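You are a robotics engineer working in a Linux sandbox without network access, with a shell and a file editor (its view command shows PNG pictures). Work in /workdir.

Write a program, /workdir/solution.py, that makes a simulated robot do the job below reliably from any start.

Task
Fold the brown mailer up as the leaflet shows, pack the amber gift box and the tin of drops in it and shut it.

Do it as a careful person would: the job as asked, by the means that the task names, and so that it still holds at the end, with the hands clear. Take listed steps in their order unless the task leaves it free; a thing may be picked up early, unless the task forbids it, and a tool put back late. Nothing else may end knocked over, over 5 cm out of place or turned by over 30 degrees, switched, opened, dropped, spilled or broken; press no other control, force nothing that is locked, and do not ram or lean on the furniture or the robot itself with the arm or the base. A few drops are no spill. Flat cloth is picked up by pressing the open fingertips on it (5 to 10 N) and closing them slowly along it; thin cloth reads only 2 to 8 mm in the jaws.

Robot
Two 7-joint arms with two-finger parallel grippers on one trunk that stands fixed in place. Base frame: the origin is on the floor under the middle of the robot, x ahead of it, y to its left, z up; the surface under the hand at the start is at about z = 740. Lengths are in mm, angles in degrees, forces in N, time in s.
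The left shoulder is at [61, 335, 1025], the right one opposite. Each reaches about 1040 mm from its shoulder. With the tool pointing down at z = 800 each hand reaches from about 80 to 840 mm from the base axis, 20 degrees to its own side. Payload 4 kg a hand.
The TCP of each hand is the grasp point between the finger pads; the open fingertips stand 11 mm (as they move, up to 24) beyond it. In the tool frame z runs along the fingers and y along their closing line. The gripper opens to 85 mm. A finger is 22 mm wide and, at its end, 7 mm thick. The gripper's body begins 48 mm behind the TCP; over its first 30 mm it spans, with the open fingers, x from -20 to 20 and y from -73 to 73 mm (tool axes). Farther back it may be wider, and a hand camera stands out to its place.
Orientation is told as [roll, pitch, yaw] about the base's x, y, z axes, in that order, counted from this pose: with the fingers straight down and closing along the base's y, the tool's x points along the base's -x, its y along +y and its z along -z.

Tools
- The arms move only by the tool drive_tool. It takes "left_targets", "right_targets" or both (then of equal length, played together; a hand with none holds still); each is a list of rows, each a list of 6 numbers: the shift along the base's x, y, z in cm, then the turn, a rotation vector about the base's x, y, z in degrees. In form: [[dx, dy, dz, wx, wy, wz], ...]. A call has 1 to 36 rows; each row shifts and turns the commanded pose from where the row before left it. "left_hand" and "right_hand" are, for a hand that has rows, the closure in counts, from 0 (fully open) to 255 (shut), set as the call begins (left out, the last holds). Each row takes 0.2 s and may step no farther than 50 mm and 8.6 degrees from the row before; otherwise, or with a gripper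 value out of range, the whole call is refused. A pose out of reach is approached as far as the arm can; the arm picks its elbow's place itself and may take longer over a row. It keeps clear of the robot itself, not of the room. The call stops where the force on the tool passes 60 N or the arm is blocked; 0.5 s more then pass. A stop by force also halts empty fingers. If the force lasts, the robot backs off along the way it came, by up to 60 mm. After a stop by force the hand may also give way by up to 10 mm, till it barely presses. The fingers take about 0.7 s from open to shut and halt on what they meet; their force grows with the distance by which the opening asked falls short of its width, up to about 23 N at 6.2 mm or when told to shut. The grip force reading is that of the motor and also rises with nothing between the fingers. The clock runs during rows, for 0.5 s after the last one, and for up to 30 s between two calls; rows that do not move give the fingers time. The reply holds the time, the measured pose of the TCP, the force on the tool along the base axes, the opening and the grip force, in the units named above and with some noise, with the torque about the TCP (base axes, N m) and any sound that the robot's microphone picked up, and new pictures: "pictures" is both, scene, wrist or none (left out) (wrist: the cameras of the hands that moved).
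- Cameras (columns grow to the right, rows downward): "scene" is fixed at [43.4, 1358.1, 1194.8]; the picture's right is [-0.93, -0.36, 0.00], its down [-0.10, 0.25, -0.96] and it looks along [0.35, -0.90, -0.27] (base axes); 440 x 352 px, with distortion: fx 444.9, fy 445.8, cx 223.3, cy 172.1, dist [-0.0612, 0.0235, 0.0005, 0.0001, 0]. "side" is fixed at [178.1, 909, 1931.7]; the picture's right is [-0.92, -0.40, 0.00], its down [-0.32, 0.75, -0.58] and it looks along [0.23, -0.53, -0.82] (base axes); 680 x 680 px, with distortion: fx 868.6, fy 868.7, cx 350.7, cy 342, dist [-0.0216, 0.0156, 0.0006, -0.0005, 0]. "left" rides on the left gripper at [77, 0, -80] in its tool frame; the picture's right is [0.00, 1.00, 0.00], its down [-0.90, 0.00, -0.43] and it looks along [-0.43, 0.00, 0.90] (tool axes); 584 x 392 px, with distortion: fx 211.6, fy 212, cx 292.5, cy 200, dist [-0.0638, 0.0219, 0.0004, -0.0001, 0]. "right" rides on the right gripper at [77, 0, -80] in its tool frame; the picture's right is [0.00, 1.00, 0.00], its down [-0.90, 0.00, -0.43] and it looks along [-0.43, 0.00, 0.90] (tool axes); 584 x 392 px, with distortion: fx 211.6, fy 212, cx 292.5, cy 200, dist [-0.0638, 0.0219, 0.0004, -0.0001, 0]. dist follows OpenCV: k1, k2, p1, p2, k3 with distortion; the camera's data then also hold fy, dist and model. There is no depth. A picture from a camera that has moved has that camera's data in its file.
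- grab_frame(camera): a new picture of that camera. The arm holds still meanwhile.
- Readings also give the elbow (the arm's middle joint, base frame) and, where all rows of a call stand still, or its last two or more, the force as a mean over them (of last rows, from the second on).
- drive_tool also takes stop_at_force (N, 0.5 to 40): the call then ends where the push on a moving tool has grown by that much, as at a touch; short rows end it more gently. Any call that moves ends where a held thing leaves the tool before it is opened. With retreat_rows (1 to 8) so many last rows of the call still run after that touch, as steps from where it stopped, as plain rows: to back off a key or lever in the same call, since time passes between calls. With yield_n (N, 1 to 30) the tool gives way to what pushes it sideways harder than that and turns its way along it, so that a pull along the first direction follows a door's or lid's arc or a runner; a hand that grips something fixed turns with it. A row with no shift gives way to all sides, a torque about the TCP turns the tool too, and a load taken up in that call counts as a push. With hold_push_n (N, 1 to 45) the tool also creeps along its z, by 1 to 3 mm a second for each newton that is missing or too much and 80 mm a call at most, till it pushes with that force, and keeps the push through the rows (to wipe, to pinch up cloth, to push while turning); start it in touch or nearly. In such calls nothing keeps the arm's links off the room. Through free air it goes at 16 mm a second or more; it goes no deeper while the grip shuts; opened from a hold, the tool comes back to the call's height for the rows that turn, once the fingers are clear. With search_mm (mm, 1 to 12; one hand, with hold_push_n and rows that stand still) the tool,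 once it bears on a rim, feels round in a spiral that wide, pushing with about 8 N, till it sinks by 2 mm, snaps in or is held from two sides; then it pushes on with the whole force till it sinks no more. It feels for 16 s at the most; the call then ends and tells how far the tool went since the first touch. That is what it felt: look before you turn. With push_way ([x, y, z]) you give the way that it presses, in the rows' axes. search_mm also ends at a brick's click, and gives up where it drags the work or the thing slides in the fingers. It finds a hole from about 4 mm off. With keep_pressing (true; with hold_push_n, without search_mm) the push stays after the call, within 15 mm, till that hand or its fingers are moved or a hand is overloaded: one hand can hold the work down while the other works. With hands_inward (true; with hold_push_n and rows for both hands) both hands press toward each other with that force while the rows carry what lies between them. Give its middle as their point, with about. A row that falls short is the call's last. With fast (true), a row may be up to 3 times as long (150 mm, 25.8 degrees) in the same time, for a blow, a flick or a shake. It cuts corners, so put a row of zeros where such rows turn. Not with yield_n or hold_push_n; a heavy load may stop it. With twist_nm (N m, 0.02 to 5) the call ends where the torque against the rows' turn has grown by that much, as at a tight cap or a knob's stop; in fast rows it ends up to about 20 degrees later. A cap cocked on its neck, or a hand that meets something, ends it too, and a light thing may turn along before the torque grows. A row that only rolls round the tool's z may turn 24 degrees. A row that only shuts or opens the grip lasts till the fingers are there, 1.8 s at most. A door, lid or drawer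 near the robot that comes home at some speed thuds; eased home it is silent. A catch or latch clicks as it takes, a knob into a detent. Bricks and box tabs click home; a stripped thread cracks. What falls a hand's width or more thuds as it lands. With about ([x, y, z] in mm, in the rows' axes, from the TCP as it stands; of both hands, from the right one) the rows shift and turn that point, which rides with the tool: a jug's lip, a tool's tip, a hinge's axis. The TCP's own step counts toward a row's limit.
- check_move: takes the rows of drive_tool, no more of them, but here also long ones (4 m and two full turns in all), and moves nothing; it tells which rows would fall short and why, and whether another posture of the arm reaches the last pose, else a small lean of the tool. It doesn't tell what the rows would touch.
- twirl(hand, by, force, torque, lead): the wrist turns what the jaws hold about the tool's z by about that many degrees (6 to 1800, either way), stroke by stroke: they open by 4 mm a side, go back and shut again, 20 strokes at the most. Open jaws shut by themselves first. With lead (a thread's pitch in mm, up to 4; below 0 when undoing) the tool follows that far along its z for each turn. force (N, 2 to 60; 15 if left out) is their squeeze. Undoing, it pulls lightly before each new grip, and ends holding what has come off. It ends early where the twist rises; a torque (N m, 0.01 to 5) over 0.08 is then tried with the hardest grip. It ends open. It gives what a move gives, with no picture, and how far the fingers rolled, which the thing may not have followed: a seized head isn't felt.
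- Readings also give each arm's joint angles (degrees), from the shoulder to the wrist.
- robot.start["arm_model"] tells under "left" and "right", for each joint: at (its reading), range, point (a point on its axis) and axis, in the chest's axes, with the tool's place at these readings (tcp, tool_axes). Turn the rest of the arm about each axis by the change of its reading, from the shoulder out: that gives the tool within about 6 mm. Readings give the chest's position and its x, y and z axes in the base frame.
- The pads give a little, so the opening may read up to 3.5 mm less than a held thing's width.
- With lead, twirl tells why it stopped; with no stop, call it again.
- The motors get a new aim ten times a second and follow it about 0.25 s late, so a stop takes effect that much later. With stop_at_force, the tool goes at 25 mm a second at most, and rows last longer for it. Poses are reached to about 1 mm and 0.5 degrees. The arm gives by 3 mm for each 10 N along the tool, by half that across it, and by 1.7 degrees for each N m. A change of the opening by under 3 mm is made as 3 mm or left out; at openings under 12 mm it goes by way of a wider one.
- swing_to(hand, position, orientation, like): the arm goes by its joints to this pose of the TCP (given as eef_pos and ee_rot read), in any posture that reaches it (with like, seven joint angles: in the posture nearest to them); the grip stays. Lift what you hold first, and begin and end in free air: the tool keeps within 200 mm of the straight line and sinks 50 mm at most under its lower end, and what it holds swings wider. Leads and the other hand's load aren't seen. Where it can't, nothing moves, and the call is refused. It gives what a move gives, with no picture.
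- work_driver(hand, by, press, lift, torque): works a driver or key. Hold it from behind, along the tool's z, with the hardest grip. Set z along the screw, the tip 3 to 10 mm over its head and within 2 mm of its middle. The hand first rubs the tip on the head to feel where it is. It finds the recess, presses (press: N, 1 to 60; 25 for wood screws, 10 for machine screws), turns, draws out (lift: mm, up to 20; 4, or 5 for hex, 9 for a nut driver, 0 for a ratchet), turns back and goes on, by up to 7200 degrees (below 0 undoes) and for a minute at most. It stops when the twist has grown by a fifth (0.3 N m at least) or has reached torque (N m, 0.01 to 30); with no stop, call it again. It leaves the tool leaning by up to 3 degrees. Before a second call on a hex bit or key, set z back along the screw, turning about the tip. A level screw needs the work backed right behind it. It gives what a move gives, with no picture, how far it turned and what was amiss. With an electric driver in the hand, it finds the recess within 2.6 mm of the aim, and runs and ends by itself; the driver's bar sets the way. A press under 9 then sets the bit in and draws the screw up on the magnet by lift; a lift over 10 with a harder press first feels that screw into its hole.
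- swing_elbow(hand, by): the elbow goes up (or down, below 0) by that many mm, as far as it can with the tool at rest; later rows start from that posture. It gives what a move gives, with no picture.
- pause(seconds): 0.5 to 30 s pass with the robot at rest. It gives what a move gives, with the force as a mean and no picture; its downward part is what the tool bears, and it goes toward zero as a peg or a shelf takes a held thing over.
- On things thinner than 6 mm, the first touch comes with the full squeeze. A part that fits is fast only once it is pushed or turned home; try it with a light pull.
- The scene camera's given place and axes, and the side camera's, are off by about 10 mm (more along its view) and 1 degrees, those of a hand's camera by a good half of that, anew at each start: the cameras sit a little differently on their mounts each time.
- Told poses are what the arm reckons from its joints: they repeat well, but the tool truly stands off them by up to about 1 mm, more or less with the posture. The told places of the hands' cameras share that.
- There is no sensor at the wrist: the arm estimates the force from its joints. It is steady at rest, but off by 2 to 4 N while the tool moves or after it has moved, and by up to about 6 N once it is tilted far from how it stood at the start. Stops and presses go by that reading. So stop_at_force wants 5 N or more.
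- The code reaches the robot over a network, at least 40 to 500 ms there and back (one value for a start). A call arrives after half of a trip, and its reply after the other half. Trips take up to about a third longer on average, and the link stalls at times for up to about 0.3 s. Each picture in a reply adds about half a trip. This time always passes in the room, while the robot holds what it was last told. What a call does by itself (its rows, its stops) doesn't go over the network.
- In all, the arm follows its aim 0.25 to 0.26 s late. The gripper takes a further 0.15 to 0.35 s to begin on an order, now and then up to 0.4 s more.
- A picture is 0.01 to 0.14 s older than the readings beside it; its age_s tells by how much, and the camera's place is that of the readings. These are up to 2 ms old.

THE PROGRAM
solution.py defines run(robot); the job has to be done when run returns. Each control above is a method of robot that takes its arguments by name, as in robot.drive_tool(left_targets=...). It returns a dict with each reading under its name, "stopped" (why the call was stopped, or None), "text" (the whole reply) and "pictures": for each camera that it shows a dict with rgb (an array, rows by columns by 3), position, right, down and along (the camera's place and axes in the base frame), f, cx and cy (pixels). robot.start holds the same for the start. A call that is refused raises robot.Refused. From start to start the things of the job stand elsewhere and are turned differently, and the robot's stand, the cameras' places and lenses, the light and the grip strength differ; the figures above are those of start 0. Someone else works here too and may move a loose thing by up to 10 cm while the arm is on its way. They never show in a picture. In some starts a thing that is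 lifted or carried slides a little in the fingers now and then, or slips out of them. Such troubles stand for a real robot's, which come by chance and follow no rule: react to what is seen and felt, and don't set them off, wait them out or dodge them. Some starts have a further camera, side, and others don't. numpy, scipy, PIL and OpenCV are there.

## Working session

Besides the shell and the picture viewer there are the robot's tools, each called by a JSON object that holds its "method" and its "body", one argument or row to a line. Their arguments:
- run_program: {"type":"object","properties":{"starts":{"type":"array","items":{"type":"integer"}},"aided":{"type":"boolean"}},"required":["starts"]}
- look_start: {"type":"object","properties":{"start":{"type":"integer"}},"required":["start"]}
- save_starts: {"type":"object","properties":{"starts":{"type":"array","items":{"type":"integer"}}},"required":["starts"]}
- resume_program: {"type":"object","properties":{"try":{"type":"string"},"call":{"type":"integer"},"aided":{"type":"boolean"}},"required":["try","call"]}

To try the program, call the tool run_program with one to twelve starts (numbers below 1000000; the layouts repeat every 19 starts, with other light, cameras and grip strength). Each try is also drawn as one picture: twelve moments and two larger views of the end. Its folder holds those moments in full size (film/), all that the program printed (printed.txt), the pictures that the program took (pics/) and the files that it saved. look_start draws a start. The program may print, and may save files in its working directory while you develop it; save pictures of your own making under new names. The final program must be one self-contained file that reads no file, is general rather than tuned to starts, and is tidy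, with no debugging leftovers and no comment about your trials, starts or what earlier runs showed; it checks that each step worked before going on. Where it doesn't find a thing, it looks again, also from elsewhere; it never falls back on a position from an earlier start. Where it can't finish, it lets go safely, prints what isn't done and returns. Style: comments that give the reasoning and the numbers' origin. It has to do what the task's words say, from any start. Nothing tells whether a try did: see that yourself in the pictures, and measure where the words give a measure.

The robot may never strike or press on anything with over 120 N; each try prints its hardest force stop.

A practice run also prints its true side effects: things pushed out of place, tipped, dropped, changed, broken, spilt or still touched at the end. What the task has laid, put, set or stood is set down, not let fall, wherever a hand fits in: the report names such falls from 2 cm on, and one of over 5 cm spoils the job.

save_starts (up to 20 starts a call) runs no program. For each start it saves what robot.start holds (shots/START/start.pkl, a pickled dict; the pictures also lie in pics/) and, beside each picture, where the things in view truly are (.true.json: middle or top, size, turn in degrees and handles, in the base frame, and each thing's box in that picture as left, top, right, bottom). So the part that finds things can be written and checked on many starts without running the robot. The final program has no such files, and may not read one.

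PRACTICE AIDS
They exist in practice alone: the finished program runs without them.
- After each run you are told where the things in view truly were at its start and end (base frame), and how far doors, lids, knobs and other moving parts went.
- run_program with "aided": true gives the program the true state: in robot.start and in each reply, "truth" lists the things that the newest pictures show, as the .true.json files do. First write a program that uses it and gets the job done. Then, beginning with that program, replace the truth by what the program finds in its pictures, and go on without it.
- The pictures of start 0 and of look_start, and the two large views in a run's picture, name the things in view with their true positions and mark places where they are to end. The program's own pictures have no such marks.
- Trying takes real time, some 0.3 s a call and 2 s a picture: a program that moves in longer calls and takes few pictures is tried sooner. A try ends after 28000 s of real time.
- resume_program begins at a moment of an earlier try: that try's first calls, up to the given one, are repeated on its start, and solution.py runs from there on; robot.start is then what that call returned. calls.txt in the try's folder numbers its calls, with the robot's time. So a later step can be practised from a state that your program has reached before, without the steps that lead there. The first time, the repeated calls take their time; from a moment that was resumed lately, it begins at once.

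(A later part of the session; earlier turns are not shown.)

View /workdir/view/a.png

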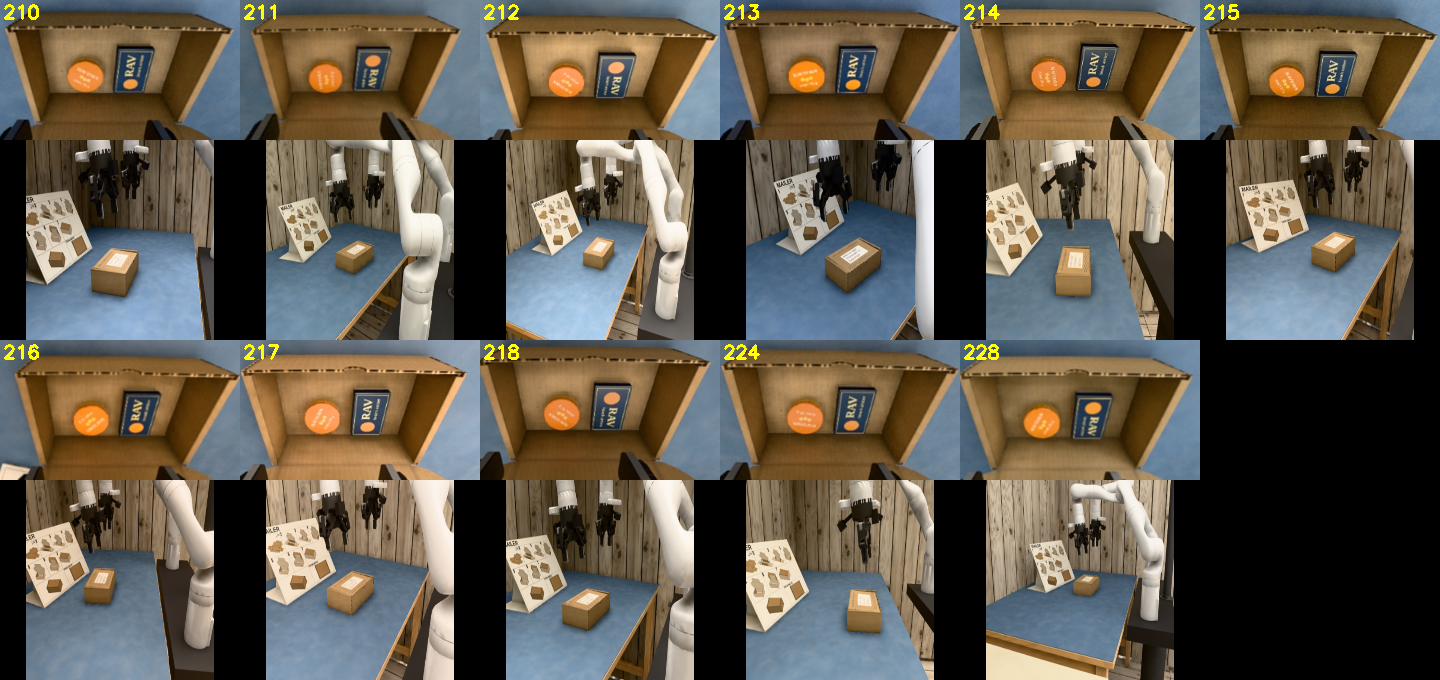

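```bash
cd /workdir && cmp solution.py fin/prog.py && echo same && python3 -m py_compile solution.py && echo compiles && wc -l solution.py && grep -nE "open\(|pickle|truth|np\.load|imread|imwrite|\.save\(" solution.py; ls -la solution.py; ls -dt */ | head
```

```text
same
compiles
1532 solution.py
-rw-r--r-- 1 agent agent 78441 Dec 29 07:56 solution.py
__pycache__/
runs/
fin/
view/
sim/
shots/
pics/
start0/
```

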